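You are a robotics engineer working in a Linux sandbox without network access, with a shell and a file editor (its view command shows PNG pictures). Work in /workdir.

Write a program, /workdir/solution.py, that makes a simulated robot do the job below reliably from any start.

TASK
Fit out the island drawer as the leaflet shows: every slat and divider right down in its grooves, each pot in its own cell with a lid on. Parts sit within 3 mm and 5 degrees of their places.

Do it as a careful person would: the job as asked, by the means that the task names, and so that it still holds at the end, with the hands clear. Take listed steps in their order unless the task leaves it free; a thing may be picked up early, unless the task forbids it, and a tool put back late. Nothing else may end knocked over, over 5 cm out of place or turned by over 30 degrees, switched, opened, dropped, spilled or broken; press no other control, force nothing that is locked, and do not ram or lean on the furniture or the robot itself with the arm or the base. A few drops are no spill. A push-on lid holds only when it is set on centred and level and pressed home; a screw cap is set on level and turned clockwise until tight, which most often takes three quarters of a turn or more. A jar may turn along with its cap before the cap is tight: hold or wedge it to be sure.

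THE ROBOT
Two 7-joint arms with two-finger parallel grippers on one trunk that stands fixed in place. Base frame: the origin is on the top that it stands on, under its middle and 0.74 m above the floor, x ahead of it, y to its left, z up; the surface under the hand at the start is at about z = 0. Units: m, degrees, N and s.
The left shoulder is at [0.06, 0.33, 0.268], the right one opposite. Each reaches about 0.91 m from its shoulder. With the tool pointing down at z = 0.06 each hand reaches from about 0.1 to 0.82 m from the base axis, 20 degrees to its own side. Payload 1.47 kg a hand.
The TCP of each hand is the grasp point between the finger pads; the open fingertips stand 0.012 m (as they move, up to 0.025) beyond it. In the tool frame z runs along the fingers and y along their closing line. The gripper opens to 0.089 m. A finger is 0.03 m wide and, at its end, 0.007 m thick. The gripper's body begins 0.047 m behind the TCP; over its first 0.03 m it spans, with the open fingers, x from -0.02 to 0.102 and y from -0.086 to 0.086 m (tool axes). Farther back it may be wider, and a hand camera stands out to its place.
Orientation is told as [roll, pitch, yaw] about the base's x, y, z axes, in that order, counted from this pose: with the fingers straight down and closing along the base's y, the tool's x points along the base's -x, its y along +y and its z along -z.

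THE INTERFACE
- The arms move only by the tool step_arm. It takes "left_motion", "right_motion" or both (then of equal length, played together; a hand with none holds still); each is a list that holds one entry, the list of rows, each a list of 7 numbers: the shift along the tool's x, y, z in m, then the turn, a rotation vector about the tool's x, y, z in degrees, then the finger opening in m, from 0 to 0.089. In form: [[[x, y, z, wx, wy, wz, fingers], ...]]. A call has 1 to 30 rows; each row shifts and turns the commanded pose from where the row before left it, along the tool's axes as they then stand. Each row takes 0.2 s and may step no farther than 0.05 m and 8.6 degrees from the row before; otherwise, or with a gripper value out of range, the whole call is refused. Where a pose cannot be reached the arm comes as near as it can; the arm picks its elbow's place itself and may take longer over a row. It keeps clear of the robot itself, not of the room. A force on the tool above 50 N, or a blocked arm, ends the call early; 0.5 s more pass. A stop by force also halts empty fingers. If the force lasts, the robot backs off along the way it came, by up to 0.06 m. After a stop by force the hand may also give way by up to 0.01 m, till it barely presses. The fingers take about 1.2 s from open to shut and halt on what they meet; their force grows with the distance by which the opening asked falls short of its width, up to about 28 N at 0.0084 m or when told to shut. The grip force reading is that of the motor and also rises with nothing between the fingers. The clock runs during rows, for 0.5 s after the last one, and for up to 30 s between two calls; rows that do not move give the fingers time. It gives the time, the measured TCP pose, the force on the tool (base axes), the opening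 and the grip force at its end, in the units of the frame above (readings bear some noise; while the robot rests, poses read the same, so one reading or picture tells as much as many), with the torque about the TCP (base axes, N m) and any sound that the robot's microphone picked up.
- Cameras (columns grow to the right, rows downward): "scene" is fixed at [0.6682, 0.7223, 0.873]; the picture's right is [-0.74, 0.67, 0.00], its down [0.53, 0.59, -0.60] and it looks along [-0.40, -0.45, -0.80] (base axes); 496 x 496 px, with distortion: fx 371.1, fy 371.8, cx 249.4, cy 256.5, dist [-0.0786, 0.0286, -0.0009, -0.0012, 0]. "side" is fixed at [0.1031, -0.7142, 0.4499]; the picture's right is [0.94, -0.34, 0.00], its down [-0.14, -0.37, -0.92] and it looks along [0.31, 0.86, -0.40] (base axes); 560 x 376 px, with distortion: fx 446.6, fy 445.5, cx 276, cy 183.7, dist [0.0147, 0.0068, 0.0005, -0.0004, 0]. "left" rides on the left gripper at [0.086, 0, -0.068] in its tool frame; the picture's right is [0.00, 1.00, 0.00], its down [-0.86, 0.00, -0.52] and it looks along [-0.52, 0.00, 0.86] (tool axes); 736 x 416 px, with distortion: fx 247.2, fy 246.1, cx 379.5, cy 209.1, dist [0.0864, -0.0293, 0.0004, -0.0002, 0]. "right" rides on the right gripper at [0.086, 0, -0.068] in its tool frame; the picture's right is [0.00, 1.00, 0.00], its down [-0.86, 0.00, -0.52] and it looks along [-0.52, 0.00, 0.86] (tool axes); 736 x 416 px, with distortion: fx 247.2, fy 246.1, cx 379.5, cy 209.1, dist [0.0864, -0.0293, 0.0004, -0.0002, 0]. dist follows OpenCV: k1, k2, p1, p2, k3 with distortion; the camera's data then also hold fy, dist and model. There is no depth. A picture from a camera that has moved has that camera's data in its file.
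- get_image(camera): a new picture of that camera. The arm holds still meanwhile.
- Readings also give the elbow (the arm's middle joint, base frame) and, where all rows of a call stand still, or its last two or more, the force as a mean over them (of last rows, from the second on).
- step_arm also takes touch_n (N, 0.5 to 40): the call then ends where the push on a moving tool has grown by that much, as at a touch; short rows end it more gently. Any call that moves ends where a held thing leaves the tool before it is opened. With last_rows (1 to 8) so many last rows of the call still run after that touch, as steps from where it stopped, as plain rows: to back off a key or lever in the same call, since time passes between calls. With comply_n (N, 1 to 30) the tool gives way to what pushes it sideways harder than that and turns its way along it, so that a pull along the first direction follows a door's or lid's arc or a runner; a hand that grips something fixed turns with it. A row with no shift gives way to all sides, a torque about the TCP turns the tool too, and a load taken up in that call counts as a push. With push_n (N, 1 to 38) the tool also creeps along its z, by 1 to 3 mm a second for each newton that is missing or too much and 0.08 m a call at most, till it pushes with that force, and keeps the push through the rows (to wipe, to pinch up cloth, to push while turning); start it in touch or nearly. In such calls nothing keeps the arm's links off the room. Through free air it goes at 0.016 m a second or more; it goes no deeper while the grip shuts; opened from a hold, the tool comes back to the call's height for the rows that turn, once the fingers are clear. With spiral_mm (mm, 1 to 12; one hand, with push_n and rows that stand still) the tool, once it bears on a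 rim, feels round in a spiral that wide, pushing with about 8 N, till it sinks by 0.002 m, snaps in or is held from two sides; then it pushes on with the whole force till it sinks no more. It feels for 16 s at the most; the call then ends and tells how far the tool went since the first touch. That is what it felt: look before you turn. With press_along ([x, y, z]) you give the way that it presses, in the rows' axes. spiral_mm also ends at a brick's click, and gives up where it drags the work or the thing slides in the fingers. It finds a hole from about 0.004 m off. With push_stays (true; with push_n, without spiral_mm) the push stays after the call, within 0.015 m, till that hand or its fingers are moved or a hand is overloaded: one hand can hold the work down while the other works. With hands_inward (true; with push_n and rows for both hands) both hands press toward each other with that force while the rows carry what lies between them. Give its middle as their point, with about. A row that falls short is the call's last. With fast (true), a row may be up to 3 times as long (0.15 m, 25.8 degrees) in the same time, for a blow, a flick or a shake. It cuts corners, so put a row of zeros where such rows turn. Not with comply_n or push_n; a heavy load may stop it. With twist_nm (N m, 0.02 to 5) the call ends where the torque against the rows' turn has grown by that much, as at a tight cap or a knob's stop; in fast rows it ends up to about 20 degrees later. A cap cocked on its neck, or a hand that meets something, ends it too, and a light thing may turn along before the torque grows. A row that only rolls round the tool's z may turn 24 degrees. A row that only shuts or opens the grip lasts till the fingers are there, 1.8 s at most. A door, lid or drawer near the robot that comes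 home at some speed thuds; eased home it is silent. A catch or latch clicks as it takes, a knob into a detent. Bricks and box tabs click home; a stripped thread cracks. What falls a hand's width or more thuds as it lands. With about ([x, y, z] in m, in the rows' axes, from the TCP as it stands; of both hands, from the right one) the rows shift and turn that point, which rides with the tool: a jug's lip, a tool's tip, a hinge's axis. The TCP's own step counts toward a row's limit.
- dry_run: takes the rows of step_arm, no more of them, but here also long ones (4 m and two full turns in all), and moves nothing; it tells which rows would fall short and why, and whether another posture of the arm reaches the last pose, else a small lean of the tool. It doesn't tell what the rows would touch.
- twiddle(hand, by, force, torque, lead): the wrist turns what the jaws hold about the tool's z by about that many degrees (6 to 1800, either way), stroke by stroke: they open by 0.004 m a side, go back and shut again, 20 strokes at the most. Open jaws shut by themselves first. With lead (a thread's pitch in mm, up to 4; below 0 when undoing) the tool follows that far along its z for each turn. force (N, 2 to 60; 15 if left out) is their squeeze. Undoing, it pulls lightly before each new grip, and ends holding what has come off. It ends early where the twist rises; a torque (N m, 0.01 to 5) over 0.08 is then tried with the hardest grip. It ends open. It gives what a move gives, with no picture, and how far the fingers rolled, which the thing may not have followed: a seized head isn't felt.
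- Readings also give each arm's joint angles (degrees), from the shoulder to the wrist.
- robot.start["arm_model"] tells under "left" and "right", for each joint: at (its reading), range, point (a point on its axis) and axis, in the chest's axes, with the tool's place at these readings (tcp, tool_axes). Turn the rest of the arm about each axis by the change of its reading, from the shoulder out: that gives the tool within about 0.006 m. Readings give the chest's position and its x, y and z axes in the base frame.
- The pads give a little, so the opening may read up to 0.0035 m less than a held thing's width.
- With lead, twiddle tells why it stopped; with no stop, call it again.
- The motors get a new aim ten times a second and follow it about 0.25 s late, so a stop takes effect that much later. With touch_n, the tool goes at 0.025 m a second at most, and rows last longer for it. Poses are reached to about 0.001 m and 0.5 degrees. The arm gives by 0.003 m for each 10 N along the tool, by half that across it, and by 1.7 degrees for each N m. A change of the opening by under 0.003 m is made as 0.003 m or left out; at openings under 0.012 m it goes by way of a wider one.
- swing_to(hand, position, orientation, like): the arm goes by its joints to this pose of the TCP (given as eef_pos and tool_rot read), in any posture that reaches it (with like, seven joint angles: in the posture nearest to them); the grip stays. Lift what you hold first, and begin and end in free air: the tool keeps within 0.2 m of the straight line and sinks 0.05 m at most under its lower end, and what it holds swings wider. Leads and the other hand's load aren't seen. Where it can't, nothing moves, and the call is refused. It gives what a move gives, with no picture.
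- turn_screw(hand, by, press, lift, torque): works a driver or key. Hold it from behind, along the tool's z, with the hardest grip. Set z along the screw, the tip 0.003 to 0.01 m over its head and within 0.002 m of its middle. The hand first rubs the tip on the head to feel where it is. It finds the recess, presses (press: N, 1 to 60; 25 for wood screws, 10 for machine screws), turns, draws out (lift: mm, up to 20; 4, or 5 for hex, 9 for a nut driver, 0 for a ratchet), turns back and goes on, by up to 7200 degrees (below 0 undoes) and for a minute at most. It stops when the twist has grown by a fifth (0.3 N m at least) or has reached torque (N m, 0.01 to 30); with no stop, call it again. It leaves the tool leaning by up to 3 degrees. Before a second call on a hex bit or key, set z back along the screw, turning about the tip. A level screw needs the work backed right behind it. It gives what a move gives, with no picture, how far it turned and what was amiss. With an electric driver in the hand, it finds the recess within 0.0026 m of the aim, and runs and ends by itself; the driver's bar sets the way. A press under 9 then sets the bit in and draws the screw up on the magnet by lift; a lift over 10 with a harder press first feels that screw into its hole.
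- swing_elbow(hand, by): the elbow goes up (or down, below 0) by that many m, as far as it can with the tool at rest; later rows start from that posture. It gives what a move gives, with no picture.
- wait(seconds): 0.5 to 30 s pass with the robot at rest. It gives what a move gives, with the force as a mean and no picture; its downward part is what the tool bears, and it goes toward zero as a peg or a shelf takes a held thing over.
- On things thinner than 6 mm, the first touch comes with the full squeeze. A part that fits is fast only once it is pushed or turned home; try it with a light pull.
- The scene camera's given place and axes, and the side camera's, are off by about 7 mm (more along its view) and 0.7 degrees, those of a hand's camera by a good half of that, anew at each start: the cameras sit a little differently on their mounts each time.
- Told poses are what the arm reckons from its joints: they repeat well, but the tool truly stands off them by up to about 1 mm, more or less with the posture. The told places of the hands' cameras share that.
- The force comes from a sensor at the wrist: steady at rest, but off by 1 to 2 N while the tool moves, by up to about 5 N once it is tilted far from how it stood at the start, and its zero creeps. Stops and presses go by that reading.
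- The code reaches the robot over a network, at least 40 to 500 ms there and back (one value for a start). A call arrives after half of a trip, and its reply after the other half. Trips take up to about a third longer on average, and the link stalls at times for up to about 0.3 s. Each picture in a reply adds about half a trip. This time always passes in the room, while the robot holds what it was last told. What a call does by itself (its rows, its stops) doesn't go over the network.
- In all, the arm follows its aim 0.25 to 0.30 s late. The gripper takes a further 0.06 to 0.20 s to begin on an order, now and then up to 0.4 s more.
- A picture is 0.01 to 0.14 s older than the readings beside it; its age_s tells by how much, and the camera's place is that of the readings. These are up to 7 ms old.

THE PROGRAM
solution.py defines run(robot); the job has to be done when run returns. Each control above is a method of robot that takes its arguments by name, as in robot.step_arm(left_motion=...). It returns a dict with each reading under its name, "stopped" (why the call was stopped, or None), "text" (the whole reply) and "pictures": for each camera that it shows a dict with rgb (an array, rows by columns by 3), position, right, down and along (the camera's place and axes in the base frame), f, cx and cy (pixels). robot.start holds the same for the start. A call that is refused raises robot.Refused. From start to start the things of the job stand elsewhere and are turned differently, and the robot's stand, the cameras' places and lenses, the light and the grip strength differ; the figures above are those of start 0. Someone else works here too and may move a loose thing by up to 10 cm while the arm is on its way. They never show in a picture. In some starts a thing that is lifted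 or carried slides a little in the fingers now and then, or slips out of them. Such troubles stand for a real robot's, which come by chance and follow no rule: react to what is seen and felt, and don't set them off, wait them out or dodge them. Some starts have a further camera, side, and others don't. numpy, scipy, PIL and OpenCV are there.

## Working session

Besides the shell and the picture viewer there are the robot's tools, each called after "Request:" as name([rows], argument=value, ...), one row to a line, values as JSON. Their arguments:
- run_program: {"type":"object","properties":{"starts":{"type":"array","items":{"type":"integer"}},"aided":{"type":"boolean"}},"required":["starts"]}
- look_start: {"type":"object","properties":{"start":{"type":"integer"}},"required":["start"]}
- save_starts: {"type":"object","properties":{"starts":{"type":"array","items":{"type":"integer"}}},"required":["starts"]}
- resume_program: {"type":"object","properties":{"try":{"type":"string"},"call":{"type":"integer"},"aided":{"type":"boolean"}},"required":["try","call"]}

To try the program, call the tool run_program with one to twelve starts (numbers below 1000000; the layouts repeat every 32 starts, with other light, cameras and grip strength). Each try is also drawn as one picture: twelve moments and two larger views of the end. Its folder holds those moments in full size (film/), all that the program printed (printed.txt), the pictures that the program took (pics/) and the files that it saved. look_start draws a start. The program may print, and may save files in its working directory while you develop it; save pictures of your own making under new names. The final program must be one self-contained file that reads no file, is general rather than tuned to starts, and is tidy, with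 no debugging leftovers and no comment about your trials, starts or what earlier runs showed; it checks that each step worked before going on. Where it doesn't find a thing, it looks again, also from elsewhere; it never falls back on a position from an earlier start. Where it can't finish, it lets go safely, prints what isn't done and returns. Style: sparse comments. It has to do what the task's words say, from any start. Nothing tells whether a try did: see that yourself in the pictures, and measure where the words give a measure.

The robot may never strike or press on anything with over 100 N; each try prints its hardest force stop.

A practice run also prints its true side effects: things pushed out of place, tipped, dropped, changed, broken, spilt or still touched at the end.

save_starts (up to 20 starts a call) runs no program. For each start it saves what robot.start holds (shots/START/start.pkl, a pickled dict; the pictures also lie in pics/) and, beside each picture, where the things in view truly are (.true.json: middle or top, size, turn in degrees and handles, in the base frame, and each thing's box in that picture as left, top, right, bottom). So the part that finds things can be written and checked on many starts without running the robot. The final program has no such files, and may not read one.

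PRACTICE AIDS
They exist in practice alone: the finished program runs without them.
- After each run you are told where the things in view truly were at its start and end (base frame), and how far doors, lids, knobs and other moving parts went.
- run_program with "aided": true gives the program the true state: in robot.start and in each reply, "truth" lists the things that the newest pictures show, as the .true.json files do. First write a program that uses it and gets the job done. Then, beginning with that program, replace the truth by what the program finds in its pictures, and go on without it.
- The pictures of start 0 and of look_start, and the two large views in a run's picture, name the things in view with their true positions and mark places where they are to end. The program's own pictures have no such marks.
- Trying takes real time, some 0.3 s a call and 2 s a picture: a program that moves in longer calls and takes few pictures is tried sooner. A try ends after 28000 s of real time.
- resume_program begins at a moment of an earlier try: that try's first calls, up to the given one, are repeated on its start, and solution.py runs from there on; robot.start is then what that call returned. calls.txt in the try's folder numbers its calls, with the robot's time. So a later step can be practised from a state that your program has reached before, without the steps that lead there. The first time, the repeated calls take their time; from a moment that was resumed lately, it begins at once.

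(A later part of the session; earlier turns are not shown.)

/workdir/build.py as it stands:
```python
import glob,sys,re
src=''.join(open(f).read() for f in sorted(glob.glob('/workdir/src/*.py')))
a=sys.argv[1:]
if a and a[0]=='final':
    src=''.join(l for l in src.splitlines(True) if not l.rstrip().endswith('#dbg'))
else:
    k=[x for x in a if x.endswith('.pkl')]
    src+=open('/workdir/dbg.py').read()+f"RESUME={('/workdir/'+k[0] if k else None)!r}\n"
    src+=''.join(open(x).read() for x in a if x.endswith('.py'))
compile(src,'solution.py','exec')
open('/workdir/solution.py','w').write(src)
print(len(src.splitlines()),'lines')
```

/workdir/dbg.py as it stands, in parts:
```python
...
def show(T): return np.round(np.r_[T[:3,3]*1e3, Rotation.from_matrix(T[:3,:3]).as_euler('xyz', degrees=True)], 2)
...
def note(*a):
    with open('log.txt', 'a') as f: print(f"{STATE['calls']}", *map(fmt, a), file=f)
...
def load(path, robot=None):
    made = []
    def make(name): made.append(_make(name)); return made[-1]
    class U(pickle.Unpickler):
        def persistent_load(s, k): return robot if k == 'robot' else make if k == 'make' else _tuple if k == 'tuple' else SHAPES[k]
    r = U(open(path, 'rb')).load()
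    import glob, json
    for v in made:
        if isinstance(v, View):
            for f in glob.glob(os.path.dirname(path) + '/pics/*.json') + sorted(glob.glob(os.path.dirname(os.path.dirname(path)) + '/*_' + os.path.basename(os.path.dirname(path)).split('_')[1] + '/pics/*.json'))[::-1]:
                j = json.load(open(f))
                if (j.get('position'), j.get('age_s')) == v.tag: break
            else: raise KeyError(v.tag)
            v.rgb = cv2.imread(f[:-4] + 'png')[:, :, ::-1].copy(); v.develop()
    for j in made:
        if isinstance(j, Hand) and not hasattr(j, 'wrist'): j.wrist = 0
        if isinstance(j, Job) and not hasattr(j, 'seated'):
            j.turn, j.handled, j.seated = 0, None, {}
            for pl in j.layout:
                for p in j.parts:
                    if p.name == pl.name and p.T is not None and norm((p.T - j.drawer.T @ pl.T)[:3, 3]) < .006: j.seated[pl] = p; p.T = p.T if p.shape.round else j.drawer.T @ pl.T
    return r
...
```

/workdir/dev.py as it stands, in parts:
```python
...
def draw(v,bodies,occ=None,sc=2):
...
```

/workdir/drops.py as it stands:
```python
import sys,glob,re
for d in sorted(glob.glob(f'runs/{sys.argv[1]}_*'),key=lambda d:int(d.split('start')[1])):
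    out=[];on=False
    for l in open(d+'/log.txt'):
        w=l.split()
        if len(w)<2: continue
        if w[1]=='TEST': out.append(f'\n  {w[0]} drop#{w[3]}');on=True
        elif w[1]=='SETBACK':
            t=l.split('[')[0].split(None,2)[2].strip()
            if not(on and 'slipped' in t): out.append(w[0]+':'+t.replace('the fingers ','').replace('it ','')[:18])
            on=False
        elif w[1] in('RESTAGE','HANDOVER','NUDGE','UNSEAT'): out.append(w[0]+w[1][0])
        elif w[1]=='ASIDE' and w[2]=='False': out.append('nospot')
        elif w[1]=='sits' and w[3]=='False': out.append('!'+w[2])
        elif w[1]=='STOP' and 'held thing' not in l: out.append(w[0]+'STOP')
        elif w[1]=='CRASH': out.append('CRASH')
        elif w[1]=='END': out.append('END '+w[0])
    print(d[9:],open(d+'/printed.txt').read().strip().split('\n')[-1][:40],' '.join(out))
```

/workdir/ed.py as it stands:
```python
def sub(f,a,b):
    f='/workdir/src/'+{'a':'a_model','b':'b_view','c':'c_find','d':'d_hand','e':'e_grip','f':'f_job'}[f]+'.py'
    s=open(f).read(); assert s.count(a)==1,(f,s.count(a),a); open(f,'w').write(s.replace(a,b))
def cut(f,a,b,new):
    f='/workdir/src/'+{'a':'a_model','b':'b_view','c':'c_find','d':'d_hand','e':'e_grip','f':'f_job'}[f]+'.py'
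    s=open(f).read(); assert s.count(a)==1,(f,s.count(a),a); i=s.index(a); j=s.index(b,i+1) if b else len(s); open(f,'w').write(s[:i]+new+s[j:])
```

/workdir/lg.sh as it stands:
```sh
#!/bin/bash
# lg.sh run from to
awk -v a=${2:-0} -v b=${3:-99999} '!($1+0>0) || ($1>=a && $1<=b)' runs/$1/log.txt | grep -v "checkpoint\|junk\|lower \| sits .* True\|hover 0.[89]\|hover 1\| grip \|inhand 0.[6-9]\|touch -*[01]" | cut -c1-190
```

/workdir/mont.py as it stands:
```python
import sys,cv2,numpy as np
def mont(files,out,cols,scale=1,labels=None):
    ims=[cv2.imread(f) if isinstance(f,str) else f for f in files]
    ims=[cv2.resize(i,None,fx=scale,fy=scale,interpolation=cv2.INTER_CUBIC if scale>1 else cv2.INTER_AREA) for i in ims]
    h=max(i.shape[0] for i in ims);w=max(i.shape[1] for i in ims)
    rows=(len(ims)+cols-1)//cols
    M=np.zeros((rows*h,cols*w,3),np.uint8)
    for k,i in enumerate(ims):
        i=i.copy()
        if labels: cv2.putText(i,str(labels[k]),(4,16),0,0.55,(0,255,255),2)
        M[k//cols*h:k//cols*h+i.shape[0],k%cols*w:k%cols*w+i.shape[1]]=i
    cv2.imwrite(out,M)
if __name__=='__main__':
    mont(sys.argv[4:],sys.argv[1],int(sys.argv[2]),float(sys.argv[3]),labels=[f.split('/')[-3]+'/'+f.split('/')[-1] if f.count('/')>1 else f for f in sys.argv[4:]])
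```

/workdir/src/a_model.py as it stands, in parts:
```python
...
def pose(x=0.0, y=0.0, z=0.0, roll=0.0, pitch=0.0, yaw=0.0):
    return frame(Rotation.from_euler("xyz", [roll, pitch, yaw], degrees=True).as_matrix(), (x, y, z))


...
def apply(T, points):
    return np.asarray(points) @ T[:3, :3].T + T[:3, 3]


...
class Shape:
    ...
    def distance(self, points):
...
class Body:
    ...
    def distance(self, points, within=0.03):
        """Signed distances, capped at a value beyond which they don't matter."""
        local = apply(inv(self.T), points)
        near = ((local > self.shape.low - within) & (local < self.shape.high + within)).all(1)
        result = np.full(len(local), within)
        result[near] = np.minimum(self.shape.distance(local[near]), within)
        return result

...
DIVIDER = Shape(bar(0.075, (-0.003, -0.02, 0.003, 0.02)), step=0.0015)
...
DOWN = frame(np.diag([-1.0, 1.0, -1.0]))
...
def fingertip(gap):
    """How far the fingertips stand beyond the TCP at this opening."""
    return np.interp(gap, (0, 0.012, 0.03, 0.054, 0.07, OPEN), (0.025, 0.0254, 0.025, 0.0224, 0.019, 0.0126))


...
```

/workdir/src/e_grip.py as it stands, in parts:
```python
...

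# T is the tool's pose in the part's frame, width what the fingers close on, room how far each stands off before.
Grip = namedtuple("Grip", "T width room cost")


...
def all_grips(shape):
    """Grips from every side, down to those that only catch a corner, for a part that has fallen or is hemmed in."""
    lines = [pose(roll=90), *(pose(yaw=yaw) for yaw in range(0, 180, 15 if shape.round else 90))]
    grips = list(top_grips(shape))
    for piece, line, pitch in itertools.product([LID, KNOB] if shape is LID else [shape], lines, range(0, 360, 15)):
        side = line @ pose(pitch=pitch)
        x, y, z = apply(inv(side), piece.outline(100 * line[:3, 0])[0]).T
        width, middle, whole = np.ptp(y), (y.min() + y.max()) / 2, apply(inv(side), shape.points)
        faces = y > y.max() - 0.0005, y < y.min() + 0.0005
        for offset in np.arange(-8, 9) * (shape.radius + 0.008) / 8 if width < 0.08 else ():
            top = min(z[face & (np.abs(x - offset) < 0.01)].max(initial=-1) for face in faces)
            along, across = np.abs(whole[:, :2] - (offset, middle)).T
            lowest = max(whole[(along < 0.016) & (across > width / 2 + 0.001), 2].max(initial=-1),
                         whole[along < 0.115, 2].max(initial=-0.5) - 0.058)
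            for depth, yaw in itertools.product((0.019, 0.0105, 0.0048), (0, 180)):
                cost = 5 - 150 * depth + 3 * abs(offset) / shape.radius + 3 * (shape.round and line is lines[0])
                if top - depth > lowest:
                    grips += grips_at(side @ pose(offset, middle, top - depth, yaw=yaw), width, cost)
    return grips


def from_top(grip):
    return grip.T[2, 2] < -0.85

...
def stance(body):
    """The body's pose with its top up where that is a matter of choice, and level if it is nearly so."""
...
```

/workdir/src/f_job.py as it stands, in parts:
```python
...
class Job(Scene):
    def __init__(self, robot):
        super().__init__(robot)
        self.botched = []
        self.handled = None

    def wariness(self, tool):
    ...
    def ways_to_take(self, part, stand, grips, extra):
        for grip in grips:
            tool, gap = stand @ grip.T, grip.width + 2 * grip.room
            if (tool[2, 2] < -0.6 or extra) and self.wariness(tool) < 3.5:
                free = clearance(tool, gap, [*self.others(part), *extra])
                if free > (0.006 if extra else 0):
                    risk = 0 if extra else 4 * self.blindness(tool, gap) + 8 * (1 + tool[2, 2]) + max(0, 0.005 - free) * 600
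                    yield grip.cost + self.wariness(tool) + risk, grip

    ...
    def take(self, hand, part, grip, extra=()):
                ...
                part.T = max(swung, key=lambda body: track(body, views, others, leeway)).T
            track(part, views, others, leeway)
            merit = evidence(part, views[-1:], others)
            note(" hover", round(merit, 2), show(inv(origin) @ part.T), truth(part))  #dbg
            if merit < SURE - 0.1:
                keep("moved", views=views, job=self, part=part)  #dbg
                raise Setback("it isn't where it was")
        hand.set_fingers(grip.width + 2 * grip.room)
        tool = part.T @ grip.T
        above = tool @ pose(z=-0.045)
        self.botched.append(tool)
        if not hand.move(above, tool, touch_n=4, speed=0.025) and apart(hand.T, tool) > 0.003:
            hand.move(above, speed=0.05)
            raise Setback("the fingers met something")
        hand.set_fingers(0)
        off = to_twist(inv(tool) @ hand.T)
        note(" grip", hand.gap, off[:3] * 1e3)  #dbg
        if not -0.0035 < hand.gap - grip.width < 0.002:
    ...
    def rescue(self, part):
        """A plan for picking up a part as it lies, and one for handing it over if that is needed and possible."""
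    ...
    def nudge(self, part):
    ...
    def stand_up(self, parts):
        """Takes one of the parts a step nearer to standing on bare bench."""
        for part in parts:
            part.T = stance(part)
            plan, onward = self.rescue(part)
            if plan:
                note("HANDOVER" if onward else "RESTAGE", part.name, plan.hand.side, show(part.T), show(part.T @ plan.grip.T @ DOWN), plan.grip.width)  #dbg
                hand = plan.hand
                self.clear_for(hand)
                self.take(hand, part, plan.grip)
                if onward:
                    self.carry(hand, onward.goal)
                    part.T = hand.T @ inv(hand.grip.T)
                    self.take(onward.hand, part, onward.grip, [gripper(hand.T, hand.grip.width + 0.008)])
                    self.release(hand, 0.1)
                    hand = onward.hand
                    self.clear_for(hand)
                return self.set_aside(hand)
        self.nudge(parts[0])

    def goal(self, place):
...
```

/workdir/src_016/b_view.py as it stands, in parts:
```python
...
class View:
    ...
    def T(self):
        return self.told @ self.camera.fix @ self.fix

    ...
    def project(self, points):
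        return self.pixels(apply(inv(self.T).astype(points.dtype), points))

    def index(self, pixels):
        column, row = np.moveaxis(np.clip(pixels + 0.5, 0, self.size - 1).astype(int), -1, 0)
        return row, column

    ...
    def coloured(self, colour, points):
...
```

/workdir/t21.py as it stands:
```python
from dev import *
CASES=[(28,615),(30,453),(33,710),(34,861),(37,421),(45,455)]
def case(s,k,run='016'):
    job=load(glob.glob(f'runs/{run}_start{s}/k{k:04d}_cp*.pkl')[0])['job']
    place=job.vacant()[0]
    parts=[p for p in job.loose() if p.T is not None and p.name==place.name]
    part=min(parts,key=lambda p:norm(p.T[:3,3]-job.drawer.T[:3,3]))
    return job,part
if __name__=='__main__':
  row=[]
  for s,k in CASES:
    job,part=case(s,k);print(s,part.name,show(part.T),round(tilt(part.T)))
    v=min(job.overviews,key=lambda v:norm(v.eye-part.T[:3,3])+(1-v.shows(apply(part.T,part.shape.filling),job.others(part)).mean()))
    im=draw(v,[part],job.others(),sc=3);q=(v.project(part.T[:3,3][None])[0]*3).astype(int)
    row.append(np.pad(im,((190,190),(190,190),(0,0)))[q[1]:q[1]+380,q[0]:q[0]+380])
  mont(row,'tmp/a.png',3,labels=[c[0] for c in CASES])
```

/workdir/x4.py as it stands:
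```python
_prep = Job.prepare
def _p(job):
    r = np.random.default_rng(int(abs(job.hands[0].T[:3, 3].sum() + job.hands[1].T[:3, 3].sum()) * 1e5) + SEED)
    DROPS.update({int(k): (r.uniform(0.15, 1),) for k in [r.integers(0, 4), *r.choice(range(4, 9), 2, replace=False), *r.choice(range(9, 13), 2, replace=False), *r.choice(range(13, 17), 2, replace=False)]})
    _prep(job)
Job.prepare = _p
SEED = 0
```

```bash
cd /workdir && cat > e1.py <<'E'
from ed import *
sub('e','''# T is the tool's pose in the part's frame, width what the fingers close on, room how far each stands off before.
Grip = namedtuple("Grip", "T width room cost")
''','''# T is the tool's pose in the part's frame, width what the fingers close on, room how far each stands off before,
# and skew by how many degrees their closing turns the part.
Grip = namedtuple("Grip", "T width room cost skew", defaults=[0])
''')
sub('e','''yaw=yaw), width, cost)
    return grips


def from_top''','''yaw=yaw), width, cost)
    return grips + [grip._replace(cost=grip.cost + 2.5, skew=skew)
                    for grip in grips if shape is DIVIDER and grip.room > 0.006 for skew in (-10, 10)]


def from_top''')
sub('f','tool, gap = stand @ grip.T, grip','tool, gap = stand @ grip.T @ pose(yaw=grip.skew), grip')
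sub('f','''        tool = part.T @ grip.T
        above = tool''','''        tool = part.T @ grip.T @ pose(yaw=grip.skew)
        above = tool''')
sub('f','''        self.nudge(parts[0])
''','''        points = apply(parts[0].T, parts[0].shape.points)
        self.nudges[parts[0]] += 1
        for place, beside in self.seated.items():
            if self.nudges[parts[0]] % 3 == 0 and beside.shape is DIVIDER and beside.distance(points).min() < 0.025:
                note("UNSEAT", self.layout.index(place))  #dbg
                return self.stand_up([self.seated.pop(place)])
        return self.nudge(parts[0])
''')
sub('f','''        """Takes one of the parts a step nearer to standing on bare bench."""''','''        """Takes one of the parts a step nearer to standing on bare bench, if need be by making room round it."""''')
sub('f','''        self.botched = []
''','''        self.botched = []
        self.nudges = Counter()
''')
E
python3 e1.py && sed -i "s/        if isinstance(j, Hand) and not hasattr(j, 'wrist'): j.wrist = 0/        if isinstance(j, Job) and not hasattr(j, 'nudges'): j.nudges = Counter()/" dbg.py && cat > t22.py <<'E'
from t21 import *
for k in (439,458,515):
    job,part=case(37,k,'017');part.T=stance(part);t=time.time();job.botched=[]
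    plan,on=job.rescue(part)
    print(k,show(part.T),plan and (plan.hand.side,show(part.T@plan.grip.T@pose(z=fingertip(plan.grip.width))@DOWN),plan.grip[1:],bool(on)),round(time.time()-t))
E
python3 t22.py; sed -i 's/range(4, 9), 2/range(4, 9), 3/;s/range(13, 17), 2/range(13, 17), 3/;s/SEED = 0/SEED = 1/;s/uniform(0.15, 1)/uniform(0, 1) ** 0.7/' x4.py; python3 build.py x4.py
```

```text
439 [334.32 206.44  13.24  88.68  -0.08 156.6 ] None 13
458 [309.57 205.82  13.12  87.33   0.15 157.78] ('left', array([311.99, 211.75,  11.62,  -0.15,  -2.67,  67.78]), (np.float64(0.075), np.float64(0.006999999999999999), np.float64(7.225413029806713), -10), True) 13
515 [313.65 212.77  12.83  87.45   0.35 158.03] ('left', array([311.33, 206.98,  10.75,  -0.35,  -2.55,  68.04]), (np.float64(0.075), np.float64(0.006999999999999999), np.float64(7.225413029806713), -10), True) 13
1697 lines
```

Request:
run_program(starts=[38,39,40,41,42,43,44,46], aided=true)

```text
start 38: the program ran to its end; ended at 1830 s after 864 calls; force stops 0; side effects: none; picture: runs/019_start38/film.png
truly, at the start (base frame, m): cross slat middle [0.332, 0.577, 0.025], turned 0.0 degrees; grooved slat middle [0.33, 0.485, 0.025], turned 0.0 degrees; grooved slat middle [0.33, 0.531, 0.025], turned -180.0 degrees; grooved slat middle [0.33, 0.623, 0.025], turned 0.0 degrees; walnut divider middle [0.21, 0.015, 0.024], turned 0.0 degrees; walnut divider middle [0.21, -0.027, 0.024], turned 0.0 degrees; walnut divider middle [0.21, -0.069, 0.024], turned 0.0 degrees; walnut divider middle [0.21, -0.111, 0.024], turned 0.0 degrees; walnut divider middle [0.21, -0.153, 0.024], turned 0.0 degrees; blue spice pot middle [0.425, -0.107, 0.027], turned -122.0 degrees; oak pot lid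 middle [0.271, -0.247, 0.013], turned -168.0 degrees; white spice pot middle [0.301, 0.003, 0.027], turned -95.0 degrees; oak pot lid middle [0.432, -0.243, 0.013], turned 177.0 degrees; red spice pot middle [0.387, 0.018, 0.027], turned -103.0 degrees; oak pot lid middle [0.509, -0.008, 0.013], turned -107.0 degrees; yellow spice pot middle [0.322, -0.108, 0.027], turned -170.0 degrees
truly, at the end (base frame, m): cross slat middle [0.383, 0.25, 0.031], turned -90.0 degrees; grooved slat middle [0.321, 0.25, 0.031], turned 0.0 degrees; grooved slat middle [0.32, 0.332, 0.031], turned 0.0 degrees; grooved slat middle [0.32, 0.168, 0.031], turned 0.0 degrees; walnut divider middle [0.338, 0.223, 0.013], turned 0.0 degrees; walnut divider middle [0.21, -0.027, 0.024], turned 0.0 degrees; walnut divider middle [0.21, -0.069, 0.024], turned 0.0 degrees; walnut divider middle [0.21, -0.111, 0.024], turned 0.0 degrees; walnut divider middle [0.21, -0.153, 0.024], turned 0.0 degrees; blue spice pot middle [0.425, -0.107, 0.027], turned -122.0 degrees; oak pot lid middle [0.271, -0.247, 0.013], turned -168.0 degrees; white spice pot middle [0.301, 0.003, 0.027], turned -95.0 degrees; oak pot lid middle [0.432, -0.243, 0.013], turned 177.0 degrees; red spice pot middle [0.387, 0.018, 0.027], turned -103.0 degrees; oak pot lid middle [0.509, -0.008, 0.013], turned -107.0 degrees; yellow spice pot middle [0.322, -0.108, 0.027], turned -170.0 degrees
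cross slat: it slipped out of the fingers
divider: it slipped out of the fingers
divider: the fingers can't get at it
divider: the fingers can't get at it
Not done: 5 x divider, 1 x blue pot, 1 x white pot, 1 x red pot, 1 x yellow pot, 4 x lid

start 39: the program ran to its end; ended at 3799 s after 1777 calls; force stops 0; side effects: none; picture: runs/019_start39/film.png
truly, at the start (base frame, m): cross slat middle [0.332, 0.577, 0.025], turned 0.0 degrees; grooved slat middle [0.33, 0.485, 0.025], turned 0.0 degrees; grooved slat middle [0.33, 0.531, 0.025], turned -180.0 degrees; grooved slat middle [0.33, 0.623, 0.025], turned 0.0 degrees; walnut divider middle [0.21, 0.015, 0.024], turned 0.0 degrees; walnut divider middle [0.21, -0.027, 0.024], turned 0.0 degrees; walnut divider middle [0.21, -0.069, 0.024], turned 0.0 degrees; walnut divider middle [0.21, -0.111, 0.024], turned 0.0 degrees; walnut divider middle [0.21, -0.153, 0.024], turned 0.0 degrees; blue spice pot middle [0.401, -0.088, 0.027], turned -84.0 degrees; oak pot lid middle [0.271, -0.258, 0.013], turned 60.0 degrees; white spice pot middle [0.294, 0.028, 0.027], turned -97.0 degrees; oak pot lid middle [0.451, -0.186, 0.013], turned 94.0 degrees; red spice pot middle [0.394, 0.021, 0.027], turned -113.0 degrees; oak pot lid middle [0.526, 0.01, 0.013], turned -70.0 degrees; yellow spice pot middle [0.292, -0.118, 0.027], turned -94.0 degrees
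truly, at the end (base frame, m): cross slat middle [0.383, 0.25, 0.031], turned -90.0 degrees; grooved slat middle [0.321, 0.25, 0.031], turned 0.0 degrees; grooved slat middle [0.32, 0.332, 0.031], turned 0.0 degrees; grooved slat middle [0.32, 0.169, 0.031], turned 0.0 degrees; walnut divider middle [0.232, 0.373, 0.03], turned 90.0 degrees; walnut divider middle [0.281, 0.21, 0.03], turned -90.0 degrees; walnut divider middle [0.33, 0.373, 0.03], turned -90.0 degrees; walnut divider middle [0.331, 0.127, 0.03], turned -90.0 degrees; walnut divider middle [0.233, 0.126, 0.03], turned 90.0 degrees; blue spice pot middle [0.422, 0.372, 0.037], turned -89.0 degrees; oak pot lid middle [0.423, 0.373, 0.07], turned 60.0 degrees; white spice pot middle [0.423, 0.291, 0.037], turned -134.0 degrees; oak pot lid middle [0.423, 0.29, 0.07], turned 86.0 degrees; red spice pot middle [0.422, 0.21, 0.037], turned 111.0 degrees; oak pot lid middle [0.423, 0.21, 0.07], turned -44.0 degrees; yellow spice pot middle [0.422, 0.128, 0.037], turned -93.0 degrees
grooved slat: it slipped out of the fingers
divider: it slipped out of the fingers
divider: it slipped out of the fingers
divider: the fingers met something
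divider: the fingers met something
divider: it slipped out of the fingers
divider: the fingers met something
divider: the fingers met something
divider: the fingers met something
divider: the fingers met something
divider: the fingers met something
white pot: it slipped out of the fingers
red pot: it slipped out of the fingers
lid: it slipped out of the fingers
lid: it slipped out of the fingers
lid: it slipped out of the fingers
lid: the fingers met something
lid: it isn't where it was
The drawer is fitted out.

start 40: the program ran to its end; ended at 4983 s after 2178 calls; force stops 0; side effects: none; picture: runs/019_start40/film.png
truly, at the start (base frame, m): cross slat middle [0.293, 0.577, 0.025], turned 0.0 degrees; grooved slat middle [0.33, 0.485, 0.025], turned 0.0 degrees; grooved slat middle [0.33, 0.531, 0.025], turned -180.0 degrees; grooved slat middle [0.33, 0.623, 0.025], turned 0.0 degrees; walnut divider middle [0.21, 0.015, 0.024], turned 0.0 degrees; walnut divider middle [0.21, -0.027, 0.024], turned 0.0 degrees; walnut divider middle [0.21, -0.069, 0.024], turned 0.0 degrees; walnut divider middle [0.21, -0.111, 0.024], turned 0.0 degrees; walnut divider middle [0.21, -0.153, 0.024], turned 0.0 degrees; blue spice pot middle [0.394, -0.069, 0.027], turned -78.0 degrees; oak pot lid middle [0.308, -0.214, 0.013], turned -91.0 degrees; white spice pot middle [0.31, 0.003, 0.027], turned -70.0 degrees; oak pot lid middle [0.401, -0.179, 0.013], turned -104.0 degrees; red spice pot middle [0.395, 0.007, 0.027], turned -93.0 degrees; oak pot lid middle [0.48, -0.005, 0.013], turned -94.0 degrees; yellow spice pot middle [0.303, -0.076, 0.027], turned -86.0 degrees
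truly, at the end (base frame, m): cross slat middle [0.383, 0.25, 0.031], turned -90.0 degrees; grooved slat middle [0.319, 0.25, 0.031], turned 0.0 degrees; grooved slat middle [0.32, 0.332, 0.031], turned 0.0 degrees; grooved slat middle [0.32, 0.168, 0.031], turned 0.0 degrees; walnut divider middle [0.232, 0.126, 0.03], turned -90.0 degrees; walnut divider middle [0.232, 0.374, 0.03], turned 90.0 degrees; walnut divider middle [0.33, 0.127, 0.03], turned -90.0 degrees; walnut divider middle [0.281, 0.209, 0.03], turned -90.0 degrees; walnut divider middle [0.33, 0.372, 0.03], turned 90.0 degrees; blue spice pot middle [0.422, 0.372, 0.037], turned -76.0 degrees; oak pot lid middle [0.422, 0.371, 0.07], turned -92.0 degrees; white spice pot middle [0.422, 0.29, 0.037], turned -79.0 degrees; oak pot lid middle [0.422, 0.127, 0.07], turned -61.0 degrees; red spice pot middle [0.422, 0.209, 0.037], turned 141.0 degrees; oak pot lid middle [0.422, 0.291, 0.07], turned -94.0 degrees; yellow spice pot middle [0.421, 0.127, 0.037], turned -88.0 degrees
cross slat: it slipped out of the fingers
divider: it slipped out of the fingers
divider: the fingers can't get at it
divider: the fingers can't get at it
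divider: it slipped out of the fingers
divider: it slipped out of the fingers
divider: it slipped out of the fingers
white pot: it slipped out of the fingers
white pot: none is to be seen
white pot: the fingers met something
red pot: it slipped out of the fingers
lid: it slipped out of the fingers
lid: it slipped out of the fingers
lid: it slipped out of the fingers
The drawer is fitted out.

start 41: the program ran to its end; ended at 3145 s after 1668 calls; force stops 0; side effects: none; picture: runs/019_start41/film.png
truly, at the start (base frame, m): cross slat middle [0.328, 0.577, 0.025], turned 1.0 degrees; grooved slat middle [0.26, 0.485, 0.024], turned -179.0 degrees; grooved slat middle [0.33, 0.531, 0.025], turned -180.0 degrees; grooved slat middle [0.33, 0.623, 0.025], turned 0.0 degrees; walnut divider middle [0.21, 0.015, 0.024], turned 0.0 degrees; walnut divider middle [0.21, -0.027, 0.024], turned 0.0 degrees; walnut divider middle [0.21, -0.069, 0.024], turned 0.0 degrees; walnut divider middle [0.21, -0.111, 0.024], turned 0.0 degrees; walnut divider middle [0.21, -0.153, 0.024], turned 0.0 degrees; blue spice pot middle [0.405, -0.122, 0.027], turned -72.0 degrees; oak pot lid middle [0.327, -0.228, 0.013], turned -160.0 degrees; white spice pot middle [0.304, -0.01, 0.027], turned -90.0 degrees; oak pot lid middle [0.425, -0.209, 0.013], turned 88.0 degrees; red spice pot middle [0.384, 0.023, 0.027], turned -97.0 degrees; oak pot lid middle [0.523, 0.038, 0.013], turned -72.0 degrees; yellow spice pot middle [0.319, -0.114, 0.027], turned -118.0 degrees
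truly, at the end (base frame, m): cross slat middle [0.385, 0.251, 0.031], turned 90.0 degrees; grooved slat middle [0.321, 0.251, 0.031], turned 0.0 degrees; grooved slat middle [0.321, 0.333, 0.031], turned 0.0 degrees; grooved slat middle [0.32, 0.169, 0.031], turned 0.0 degrees; walnut divider middle [0.233, 0.375, 0.03], turned 90.0 degrees; walnut divider middle [0.33, 0.128, 0.03], turned -90.0 degrees; walnut divider middle [0.331, 0.374, 0.03], turned -90.0 degrees; walnut divider middle [0.281, 0.21, 0.03], turned -90.0 degrees; walnut divider middle [0.232, 0.128, 0.03], turned -90.0 degrees; blue spice pot middle [0.423, 0.374, 0.037], turned -76.0 degrees; oak pot lid middle [0.423, 0.374, 0.07], turned -159.0 degrees; white spice pot middle [0.421, 0.291, 0.037], turned -90.0 degrees; oak pot lid middle [0.422, 0.292, 0.07], turned 32.0 degrees; red spice pot middle [0.423, 0.209, 0.037], turned -97.0 degrees; oak pot lid middle [0.423, 0.128, 0.07], turned -76.0 degrees; yellow spice pot middle [0.423, 0.127, 0.037], turned -22.0 degrees
grooved slat: it slipped out of the fingers
divider: it slipped out of the fingers
divider: it slipped out of the fingers
divider: the arm found no way there
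divider: it slipped out of the fingers
blue pot: it slipped out of the fingers
yellow pot: it slipped out of the fingers
lid: it slipped out of the fingers
lid: it slipped out of the fingers
lid: the fingers met something
lid: the fingers met something
The drawer is fitted out.

start 42: the program ran to its end; ended at 3760 s after 1759 calls; force stops 0; side effects: none; picture: runs/019_start42/film.png
truly, at the start (base frame, m): cross slat middle [0.332, 0.577, 0.025], turned 0.0 degrees; grooved slat middle [0.33, 0.485, 0.025], turned 0.0 degrees; grooved slat middle [0.33, 0.531, 0.025], turned -180.0 degrees; grooved slat middle [0.33, 0.623, 0.025], turned 0.0 degrees; walnut divider middle [0.21, 0.015, 0.024], turned 0.0 degrees; walnut divider middle [0.21, -0.027, 0.024], turned 0.0 degrees; walnut divider middle [0.21, -0.069, 0.024], turned 0.0 degrees; walnut divider middle [0.21, -0.111, 0.024], turned 0.0 degrees; walnut divider middle [0.21, -0.153, 0.024], turned 0.0 degrees; blue spice pot middle [0.399, -0.106, 0.027], turned -116.0 degrees; oak pot lid middle [0.236, -0.202, 0.013], turned -86.0 degrees; white spice pot middle [0.299, 0.019, 0.027], turned 105.0 degrees; oak pot lid middle [0.329, -0.221, 0.013], turned 2.0 degrees; red spice pot middle [0.401, -0.005, 0.027], turned -98.0 degrees; oak pot lid middle [0.488, -0.016, 0.013], turned -99.0 degrees; yellow spice pot middle [0.298, -0.069, 0.027], turned -81.0 degrees
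truly, at the end (base frame, m): cross slat middle [0.383, 0.25, 0.031], turned -90.0 degrees; grooved slat middle [0.321, 0.251, 0.031], turned 0.0 degrees; grooved slat middle [0.32, 0.332, 0.031], turned 0.0 degrees; grooved slat middle [0.32, 0.168, 0.031], turned 0.0 degrees; walnut divider middle [0.232, 0.374, 0.03], turned 90.0 degrees; walnut divider middle [0.33, 0.373, 0.03], turned 90.0 degrees; walnut divider middle [0.232, 0.127, 0.03], turned 90.0 degrees; walnut divider middle [0.281, 0.209, 0.03], turned -90.0 degrees; walnut divider middle [0.331, 0.127, 0.03], turned 90.0 degrees; blue spice pot middle [0.422, 0.373, 0.037], turned -115.0 degrees; oak pot lid middle [0.423, 0.128, 0.07], turned -86.0 degrees; white spice pot middle [0.422, 0.291, 0.037], turned -105.0 degrees; oak pot lid middle [0.421, 0.372, 0.07], turned 1.0 degrees; red spice pot middle [0.423, 0.209, 0.037], turned 96.0 degrees; oak pot lid middle [0.423, 0.291, 0.07], turned -70.0 degrees; yellow spice pot middle [0.423, 0.127, 0.037], turned -85.0 degrees
cross slat: it slipped out of the fingers
divider: it slipped out of the fingers
divider: it slipped out of the fingers
divider: it slipped out of the fingers
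white pot: it slipped out of the fingers
white pot: it isn't where it was
white pot: none is to be seen
red pot: it slipped out of the fingers
lid: it slipped out of the fingers
lid: it slipped out of the fingers
lid: the fingers met something
lid: it slipped out of the fingers
The drawer is fitted out.

start 43: the program ran to its end; ended at 2370 s after 1279 calls; force stops 0; side effects: none; picture: runs/019_start43/film.png
truly, at the start (base frame, m): cross slat middle [0.332, 0.577, 0.025], turned 0.0 degrees; grooved slat middle [0.33, 0.485, 0.025], turned 0.0 degrees; grooved slat middle [0.33, 0.531, 0.025], turned -180.0 degrees; grooved slat middle [0.33, 0.623, 0.025], turned 0.0 degrees; walnut divider middle [0.21, 0.015, 0.024], turned 0.0 degrees; walnut divider middle [0.21, -0.027, 0.024], turned 0.0 degrees; walnut divider middle [0.21, -0.069, 0.024], turned 0.0 degrees; walnut divider middle [0.21, -0.111, 0.024], turned 0.0 degrees; walnut divider middle [0.21, -0.153, 0.024], turned 0.0 degrees; blue spice pot middle [0.407, -0.127, 0.027], turned -77.0 degrees; oak pot lid middle [0.295, -0.274, 0.013], turned -82.0 degrees; white spice pot middle [0.307, 0.008, 0.027], turned -93.0 degrees; oak pot lid middle [0.472, -0.262, 0.013], turned 34.0 degrees; red spice pot middle [0.39, -0.025, 0.027], turned -78.0 degrees; oak pot lid middle [0.486, 0.002, 0.013], turned -93.0 degrees; yellow spice pot middle [0.301, -0.084, 0.027], turned -85.0 degrees
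truly, at the end (base frame, m): cross slat middle [0.383, 0.25, 0.031], turned -90.0 degrees; grooved slat middle [0.32, 0.25, 0.031], turned 0.0 degrees; grooved slat middle [0.32, 0.332, 0.031], turned 0.0 degrees; grooved slat middle [0.32, 0.168, 0.031], turned 0.0 degrees; walnut divider middle [0.232, 0.374, 0.03], turned 90.0 degrees; walnut divider middle [0.33, 0.372, 0.03], turned 90.0 degrees; walnut divider middle [0.232, 0.127, 0.03], turned 90.0 degrees; walnut divider middle [0.281, 0.209, 0.03], turned 90.0 degrees; walnut divider middle [0.33, 0.127, 0.03], turned 90.0 degrees; blue spice pot middle [0.422, 0.373, 0.037], turned -75.0 degrees; oak pot lid middle [0.423, 0.128, 0.07], turned -105.0 degrees; white spice pot middle [0.423, 0.291, 0.037], turned -93.0 degrees; oak pot lid middle [0.422, 0.209, 0.07], turned 34.0 degrees; red spice pot middle [0.422, 0.209, 0.037], turned -89.0 degrees; oak pot lid middle [0.422, 0.373, 0.07], turned -36.0 degrees; yellow spice pot middle [0.423, 0.127, 0.037], turned 44.0 degrees
cross slat: it slipped out of the fingers
divider: it slipped out of the fingers
divider: it slipped out of the fingers
divider: it slipped out of the fingers
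red pot: it slipped out of the fingers
yellow pot: it slipped out of the fingers
lid: it slipped out of the fingers
lid: the fingers missed it
lid: it slipped out of the fingers
The drawer is fitted out.

start 44: the program ran to its end; ended at 2831 s after 1451 calls; force stops 0; side effects: none; picture: runs/019_start44/film.png
truly, at the start (base frame, m): cross slat middle [0.332, 0.577, 0.025], turned 0.0 degrees; grooved slat middle [0.33, 0.485, 0.025], turned 0.0 degrees; grooved slat middle [0.33, 0.531, 0.025], turned -180.0 degrees; grooved slat middle [0.33, 0.623, 0.025], turned 0.0 degrees; walnut divider middle [0.21, 0.015, 0.024], turned 0.0 degrees; walnut divider middle [0.21, -0.027, 0.024], turned 0.0 degrees; walnut divider middle [0.21, -0.069, 0.024], turned 0.0 degrees; walnut divider middle [0.21, -0.111, 0.024], turned 0.0 degrees; walnut divider middle [0.21, -0.153, 0.024], turned 0.0 degrees; blue spice pot middle [0.393, -0.069, 0.027], turned 100.0 degrees; oak pot lid middle [0.297, -0.28, 0.013], turned 139.0 degrees; white spice pot middle [0.295, 0.001, 0.027], turned -83.0 degrees; oak pot lid middle [0.334, -0.179, 0.013], turned -105.0 degrees; red spice pot middle [0.374, 0.024, 0.027], turned -89.0 degrees; oak pot lid middle [0.511, -0.005, 0.013], turned -97.0 degrees; yellow spice pot middle [0.315, -0.094, 0.027], turned -97.0 degrees
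truly, at the end (base frame, m): cross slat middle [0.382, 0.249, 0.031], turned -90.0 degrees; grooved slat middle [0.318, 0.249, 0.031], turned 0.0 degrees; grooved slat middle [0.318, 0.331, 0.031], turned 0.0 degrees; grooved slat middle [0.319, 0.167, 0.031], turned 0.0 degrees; walnut divider middle [0.23, 0.372, 0.03], turned 90.0 degrees; walnut divider middle [0.328, 0.372, 0.03], turned 90.0 degrees; walnut divider middle [0.231, 0.127, 0.03], turned 90.0 degrees; walnut divider middle [0.279, 0.208, 0.03], turned -89.0 degrees; walnut divider middle [0.329, 0.024, 0.022], turned -67.0 degrees; blue spice pot middle [0.393, -0.069, 0.027], turned 100.0 degrees; oak pot lid middle [0.297, -0.28, 0.013], turned 139.0 degrees; white spice pot middle [0.294, 0.0, 0.027], turned -82.0 degrees; oak pot lid middle [0.334, -0.179, 0.013], turned -105.0 degrees; red spice pot middle [0.375, 0.024, 0.027], turned -89.0 degrees; oak pot lid middle [0.511, -0.005, 0.013], turned -97.0 degrees; yellow spice pot middle [0.315, -0.094, 0.027], turned -97.0 degrees
grooved slat: it slipped out of the fingers
divider: it slipped out of the fingers
divider: it slipped out of the fingers
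divider: it slipped out of the fingers
divider: it isn't where it was
divider: none is to be seen
divider: it isn't where it was
divider: none is to be seen
divider: it isn't where it was
divider: it isn't where it was
divider: it isn't where it was
divider: it isn't where it was
divider: it isn't where it was
divider: it isn't where it was
divider: none is to be seen
Not done: 1 x divider, 1 x blue pot, 1 x white pot, 1 x red pot, 1 x yellow pot, 4 x lid

start 46: the program ran to its end; ended at 3042 s after 1429 calls; force stops 0; side effects: none; picture: runs/019_start46/film.png
truly, at the start (base frame, m): cross slat middle [0.382, 0.577, 0.025], turned 0.0 degrees; grooved slat middle [0.38, 0.485, 0.025], turned 0.0 degrees; grooved slat middle [0.38, 0.531, 0.025], turned -180.0 degrees; grooved slat middle [0.38, 0.623, 0.025], turned 0.0 degrees; walnut divider middle [0.26, 0.015, 0.024], turned 0.0 degrees; walnut divider middle [0.26, -0.027, 0.024], turned 0.0 degrees; walnut divider middle [0.26, -0.069, 0.024], turned 0.0 degrees; walnut divider middle [0.26, -0.111, 0.024], turned 0.0 degrees; walnut divider middle [0.26, -0.153, 0.024], turned 0.0 degrees; blue spice pot middle [0.433, -0.106, 0.027], turned -82.0 degrees; oak pot lid middle [0.355, -0.238, 0.013], turned -158.0 degrees; white spice pot middle [0.364, 0.029, 0.027], turned -100.0 degrees; oak pot lid middle [0.481, -0.247, 0.013], turned 0.0 degrees; red spice pot middle [0.44, 0.005, 0.027], turned -90.0 degrees; oak pot lid middle [0.518, 0.014, 0.013], turned 54.0 degrees; yellow spice pot middle [0.347, -0.107, 0.027], turned -83.0 degrees
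truly, at the end (base frame, m): cross slat middle [0.432, 0.25, 0.031], turned 90.0 degrees; grooved slat middle [0.37, 0.251, 0.031], turned 0.0 degrees; grooved slat middle [0.371, 0.333, 0.031], turned 0.0 degrees; grooved slat middle [0.37, 0.169, 0.031], turned 0.0 degrees; walnut divider middle [0.282, 0.373, 0.03], turned 90.0 degrees; walnut divider middle [0.38, 0.374, 0.03], turned -89.0 degrees; walnut divider middle [0.331, 0.21, 0.03], turned -90.0 degrees; walnut divider middle [0.282, 0.128, 0.03], turned 90.0 degrees; walnut divider middle [0.38, 0.128, 0.03], turned 90.0 degrees; blue spice pot middle [0.472, 0.374, 0.037], turned -130.0 degrees; oak pot lid middle [0.472, 0.374, 0.07], turned -159.0 degrees; white spice pot middle [0.472, 0.292, 0.037], turned -2.0 degrees; oak pot lid middle [0.471, 0.292, 0.07], turned -46.0 degrees; red spice pot middle [0.472, 0.21, 0.037], turned -90.0 degrees; oak pot lid middle [0.474, 0.128, 0.07], turned 150.0 degrees; yellow spice pot middle [0.473, 0.128, 0.037], turned -82.0 degrees
cross slat: it slipped out of the fingers
divider: it slipped out of the fingers
divider: it slipped out of the fingers
divider: it slipped out of the fingers
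blue pot: it slipped out of the fingers
white pot: it slipped out of the fingers
red pot: it slipped out of the fingers
lid: it slipped out of the fingers
lid: it slipped out of the fingers
lid: the fingers met something
lid: the fingers met something
The drawer is fitted out.
```

```bash
cd /workdir && python3 drops.py 019
```

```text
start38 Not done: 5 x divider, 1 x blue pot, 1 x 
  84 drop#0 
  298 drop#4 363N 382N 502N 522N 541N 661N 681:can't get at it 743N 762N 781:can't get at it 843N END 864
start39 The drawer is fitted out. 
  229 drop#3 294H nospot 339H 
  468 drop#5 
  568 drop#7 583H 667H 677:met something 691H 702:met something 716H 
  730 drop#8 744H 753:met something 766H 775:met something 788H 797:met something 810H 819:met something 832N 851H 860:met something 874N 893H 
  1015 drop#10 
  1118 drop#11 !10 !10 !10 !12 !12 
  1319 drop#13 
  1423 drop#14 
  1526 drop#15 1591R 1600:met something 1664H 1667:isn't where was 1705R END 1777
start40 The drawer is fitted out. 
  84 drop#0 149H 
  356 drop#4 422:can't get at it 484:can't get at it 546N 564H nospot 
  664 drop#5 798H 
  811 drop#7 825H nospot 870R 934H 963:slipped out of the 976H 
  1095 drop#10 1160H nospot 1203H nospot 1246H 1396:none is to be seen 1445H nospot 1489H nospot 1532H nospot 1585:met something 
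  1641 drop#11 1705H 
  1846 drop#14 !13 
  1954 drop#15 !13 
  2062 drop#16 !13 !13 END 2178
start41 The drawer is fitted out. 
  119 drop#1 
  345 drop#5 
  457 drop#6 526:the arm found no w 
  639 drop#7 !6 711H 795H 
  890 drop#9 !11 !11 
  1079 drop#12 1093H 
  1182 drop#13 
  1286 drop#14 1403R 
  1416 drop#16 1430H 1440:met something 1505H 1514:met something 1578H END 1668
start42 The drawer is fitted out. 
  84 drop#0 
  366 drop#6 
  493 drop#7 541H 
  555 drop#8 671R 
  776 drop#10 840H 843:isn't where was 893H 1042:none is to be seen 1091H 
  1179 drop#11 1243H 1288H 
  1403 drop#13 
  1508 drop#14 !6 1604H 1613:met something 1627H 
  1639 drop#15 1681R !6 END 1759
start43 The drawer is fitted out. 
  84 drop#0 
  336 drop#5 
  448 drop#6 513H 
  607 drop#7 
  757 drop#11 
  861 drop#12 875H 
  963 drop#13 1065:missed it 
  1093 drop#14 1210R 
  1222 drop#16 END 1279
start44 Not done: 1 x divider, 1 x blue pot, 1 x 
  118 drop#1 
  372 drop#6 437H 
  533 drop#7 669H 
  682 drop#8 708H 713:isn't where was 826:none is to be seen 866:isn't where was 979:none is to be seen 1028H 1031:isn't where was 1069H 1072:isn't where was 1160H 1163:isn't where was 1225H 1228:isn't where was 1307:isn't where was 1332H 1336:isn't where was 1449:none is to be seen END 1451
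start46 The drawer is fitted out. 
  84 drop#0 
  368 drop#6 433H 
  528 drop#7 579H 
  591 drop#8 605H 
  698 drop#9 763H 
  850 drop#10 953:slipped out of the 
  1033 drop#13 !12 1131R 
  1144 drop#14 
  1198 drop#15 !12 1295H 1304:met something 1318H 1327:met something 1341H END 1429
```

```bash
cd /workdir && ./lg.sh 019_start38 360 545 | grep -v review | cut -c1-150; grep -v "review lid" runs/019_start44/log.txt | awk '$1>=690 && $1<=870' | grep -v "sits\|checkp" | awk '!/junk/ || $5>0.5' | cut -c1-140; ./lg.sh 019_start40 1160 1300 | grep -v "review\|hover" | cut -c1-140
```

```text
363 NUDGE divider left [328.0 221.2 12.3 -86.1 0.87 0.4] [330.5 221.2 38.4 0 0 90.0] [-42.0 -0.03 0]
382 found divider False 0.85 [325.1 222.2 13.9 94.4 -0.72 0.53] true[-0.1 -0.2 -0.9] tilt90
382 NUDGE divider left [325.1 222.2 13.9 -85.6 -0.72 0.53] [271.4 222.2 38.0 0 0 -90.0] [17.0 0.01 0]
502 found divider False 0.72 [331.1 219.8 17.8 94.3 6.33 3.14] true[-0.1 1.2 -4.8] tilt90
502 NUDGE divider left [331.1 219.8 17.8 -85.7 6.33 3.14] [337.9 222.7 44.2 0 0 112.5] [-38.8 -16.1 0]
522 found divider False 0.68 [330.0 221.6 23.1 89.8 -17.8 0.15] true[1 -0.5 -10.2] tilt90
522 NUDGE divider left [330.0 221.6 23.1 89.8 -17.8 0.15] [330.5 220.4 53.7 0 0 -157.4] [6.52 -15.7 0]
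541 found divider False 0.78 [330.9 221.9 15.2 79.8 0.93 180.0] true[0.1 -0.9 -2.2] tilt90
541 NUDGE divider left [330.9 221.9 15.2 79.8 0.93 180.0] [278.9 200.2 37.1 0 0 -67.5] [15.7 6.52 0]
708 found divider False 0.77 [623.6 144.3 55.5 115.4 30.0 46.9] true[-294.6 -120.3 -33.5] tilt135
708 HANDOVER divider left [623.6 144.3 55.5 -64.6 30.0 46.9] [613.4 125.3 81.0 22.3 -11.5 28.9] 0.04
713  hover 0.14 [-0.67 0.22 -1.15 0.85 -0.57 0.3] true[-294.7 -119.0 -33.2] tilt135
713 SETBACK it isn't where it was [614.4 103.7 206.2 157.8 11.7 -151.2] true[-294.7 -119.0 -33.2] tilt135
725   review white pot 0.57 [294.0 0.18 26.1 0.55 -0.88 -0] true[0 -0.2 0.9]
725   junk white pot True 0.41 [623.3 144.6 33.9 0.15 -0.07 10.5] true[-329.3 -144.6 -6.9]
725   junk white pot False 0.42 [647.4 142.7 97.1 -178.1 69.1 -172.7] true[-353.4 -142.7 -70.1]
725   junk divider False 0.59 [418.5 117.9 40.2 95.2 -48.1 16.7] true[-89.5 -93.9 -18.2] tilt135
738 found white pot True 0.94 [294.3 0.44 26.4 0.54 -0.05 1.51] true[-0.3 -0.4 0.6]
763   junk divider False 0.63 [601.4 211.8 75.0 87.5 -40.0 177.9] true[-273.4 160.2 -45.0]
788   junk divider False 0.51 [329.0 62.5 33.6 27.1 -5.67 -3.54] true[-0 -38.5 -11.6] tilt135
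813   junk divider False 0.54 [241.5 376.3 60.5 57.5 -29.3 57.5] true[-11.5 -4.3 -30.5]
826 SETBACK none is to be seen [228.5 28.5 282.5 179.8 -1.9 -69.7] None
851   junk divider False 0.54 [237.8 370.3 54.9 127.1 -44.1 53.4] true[-7.8 1.7 -24.9]
863 found divider False 0.69 [616.0 110.1 67.7 122.8 -28.4 131.3] true[-287.0 -86.1 -45.7] tilt135
863 == 8 divider left [616.0 110.1 67.7 122.8 -28.4 131.3] [10.2 0 24.0 0 24.0 0] 0.007 90
866  hover 0.24 [-0.01 -0.41 0.4 0.55 0.15 -0.03] true[-287.1 -85.9 -46.2] tilt135
866 SETBACK it isn't where it was [566.6 78.0 195.7 -130.2 13.9 -69.2] true[-287.1 -85.9 -46.2] tilt135
1160 HANDOVER white pot left [417.4 208.9 45.0 180.0 63.4 -90.9] [417.1 193.2 78.7 0 -3.37 89.1] 0.05402
1183 ASIDE False
1203 found white pot False 0.92 [271.6 28.1 27.1 85.0 88.3 177.8] true[0.5 -0.1 -0.1] tilt90
1203 HANDOVER white pot left [271.6 28.1 27.1 -0 89.8 92.8] [271.6 28.1 30.5 0 0.15 -87.2] 0.05402
1227 ASIDE False
1246 found white pot False 0.89 [304.4 -18.3 26.8 -86.6 84.9 -82.8] true[0.6 0.3 0.2] tilt90
1246 HANDOVER white pot right [304.4 -18.3 26.8 -0 89.7 3.87] [304.3 -18.3 57.2 0.3 -0 -86.1] 0.054
1272 ASIDE [546.4 471.4 27.0 0 0 180.0]
```

```bash
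cd /workdir && cat > t24.py <<'E'
from dev import *
ims=[]
def crop(v,p,bodies=(),occ=None,sc=3,h=150,col=None):
    im=draw(v,bodies,occ,sc=sc);q=np.clip(v.project(np.array([p]))[0],0,v.size-1).astype(int)*sc
    if col:
        v.coloured(col,np.zeros((1,3)));mk=cv2.resize(v.maps[col].astype(np.uint8),None,fx=sc,fy=sc);cv2.drawContours(im,cv2.findContours(mk,1,1)[0],-1,(255,0,0))
    return np.pad(im,((h,h),(h,h),(0,0)))[q[1]:q[1]+2*h,q[0]:q[0]+2*h]
if __name__=='__main__':
    d=load('runs/019_start44/k0738_survey.pkl');ims+=[crop(v,(.329,.024,.022),col='walnut') for v in d['views']]
    d=load('runs/019_start38/k0522_survey.pkl');ims+=[crop(v,(.331,.221,.013),col='walnut') for v in d['views']]
    job=load('runs/019_start40/k1203_survey.pkl')['job']
    for v in job.overviews[:8:2]:
        im=draw(v,[],sc=1);v.coloured('bench',np.zeros((1,3)));im[v.maps['bench'],2]=200;ims.append(cv2.resize(im,(300,170),interpolation=cv2.INTER_AREA))
    mont(ims,'tmp/a.png',4)
E
python3 t24.py
```

```text
(no output)
```

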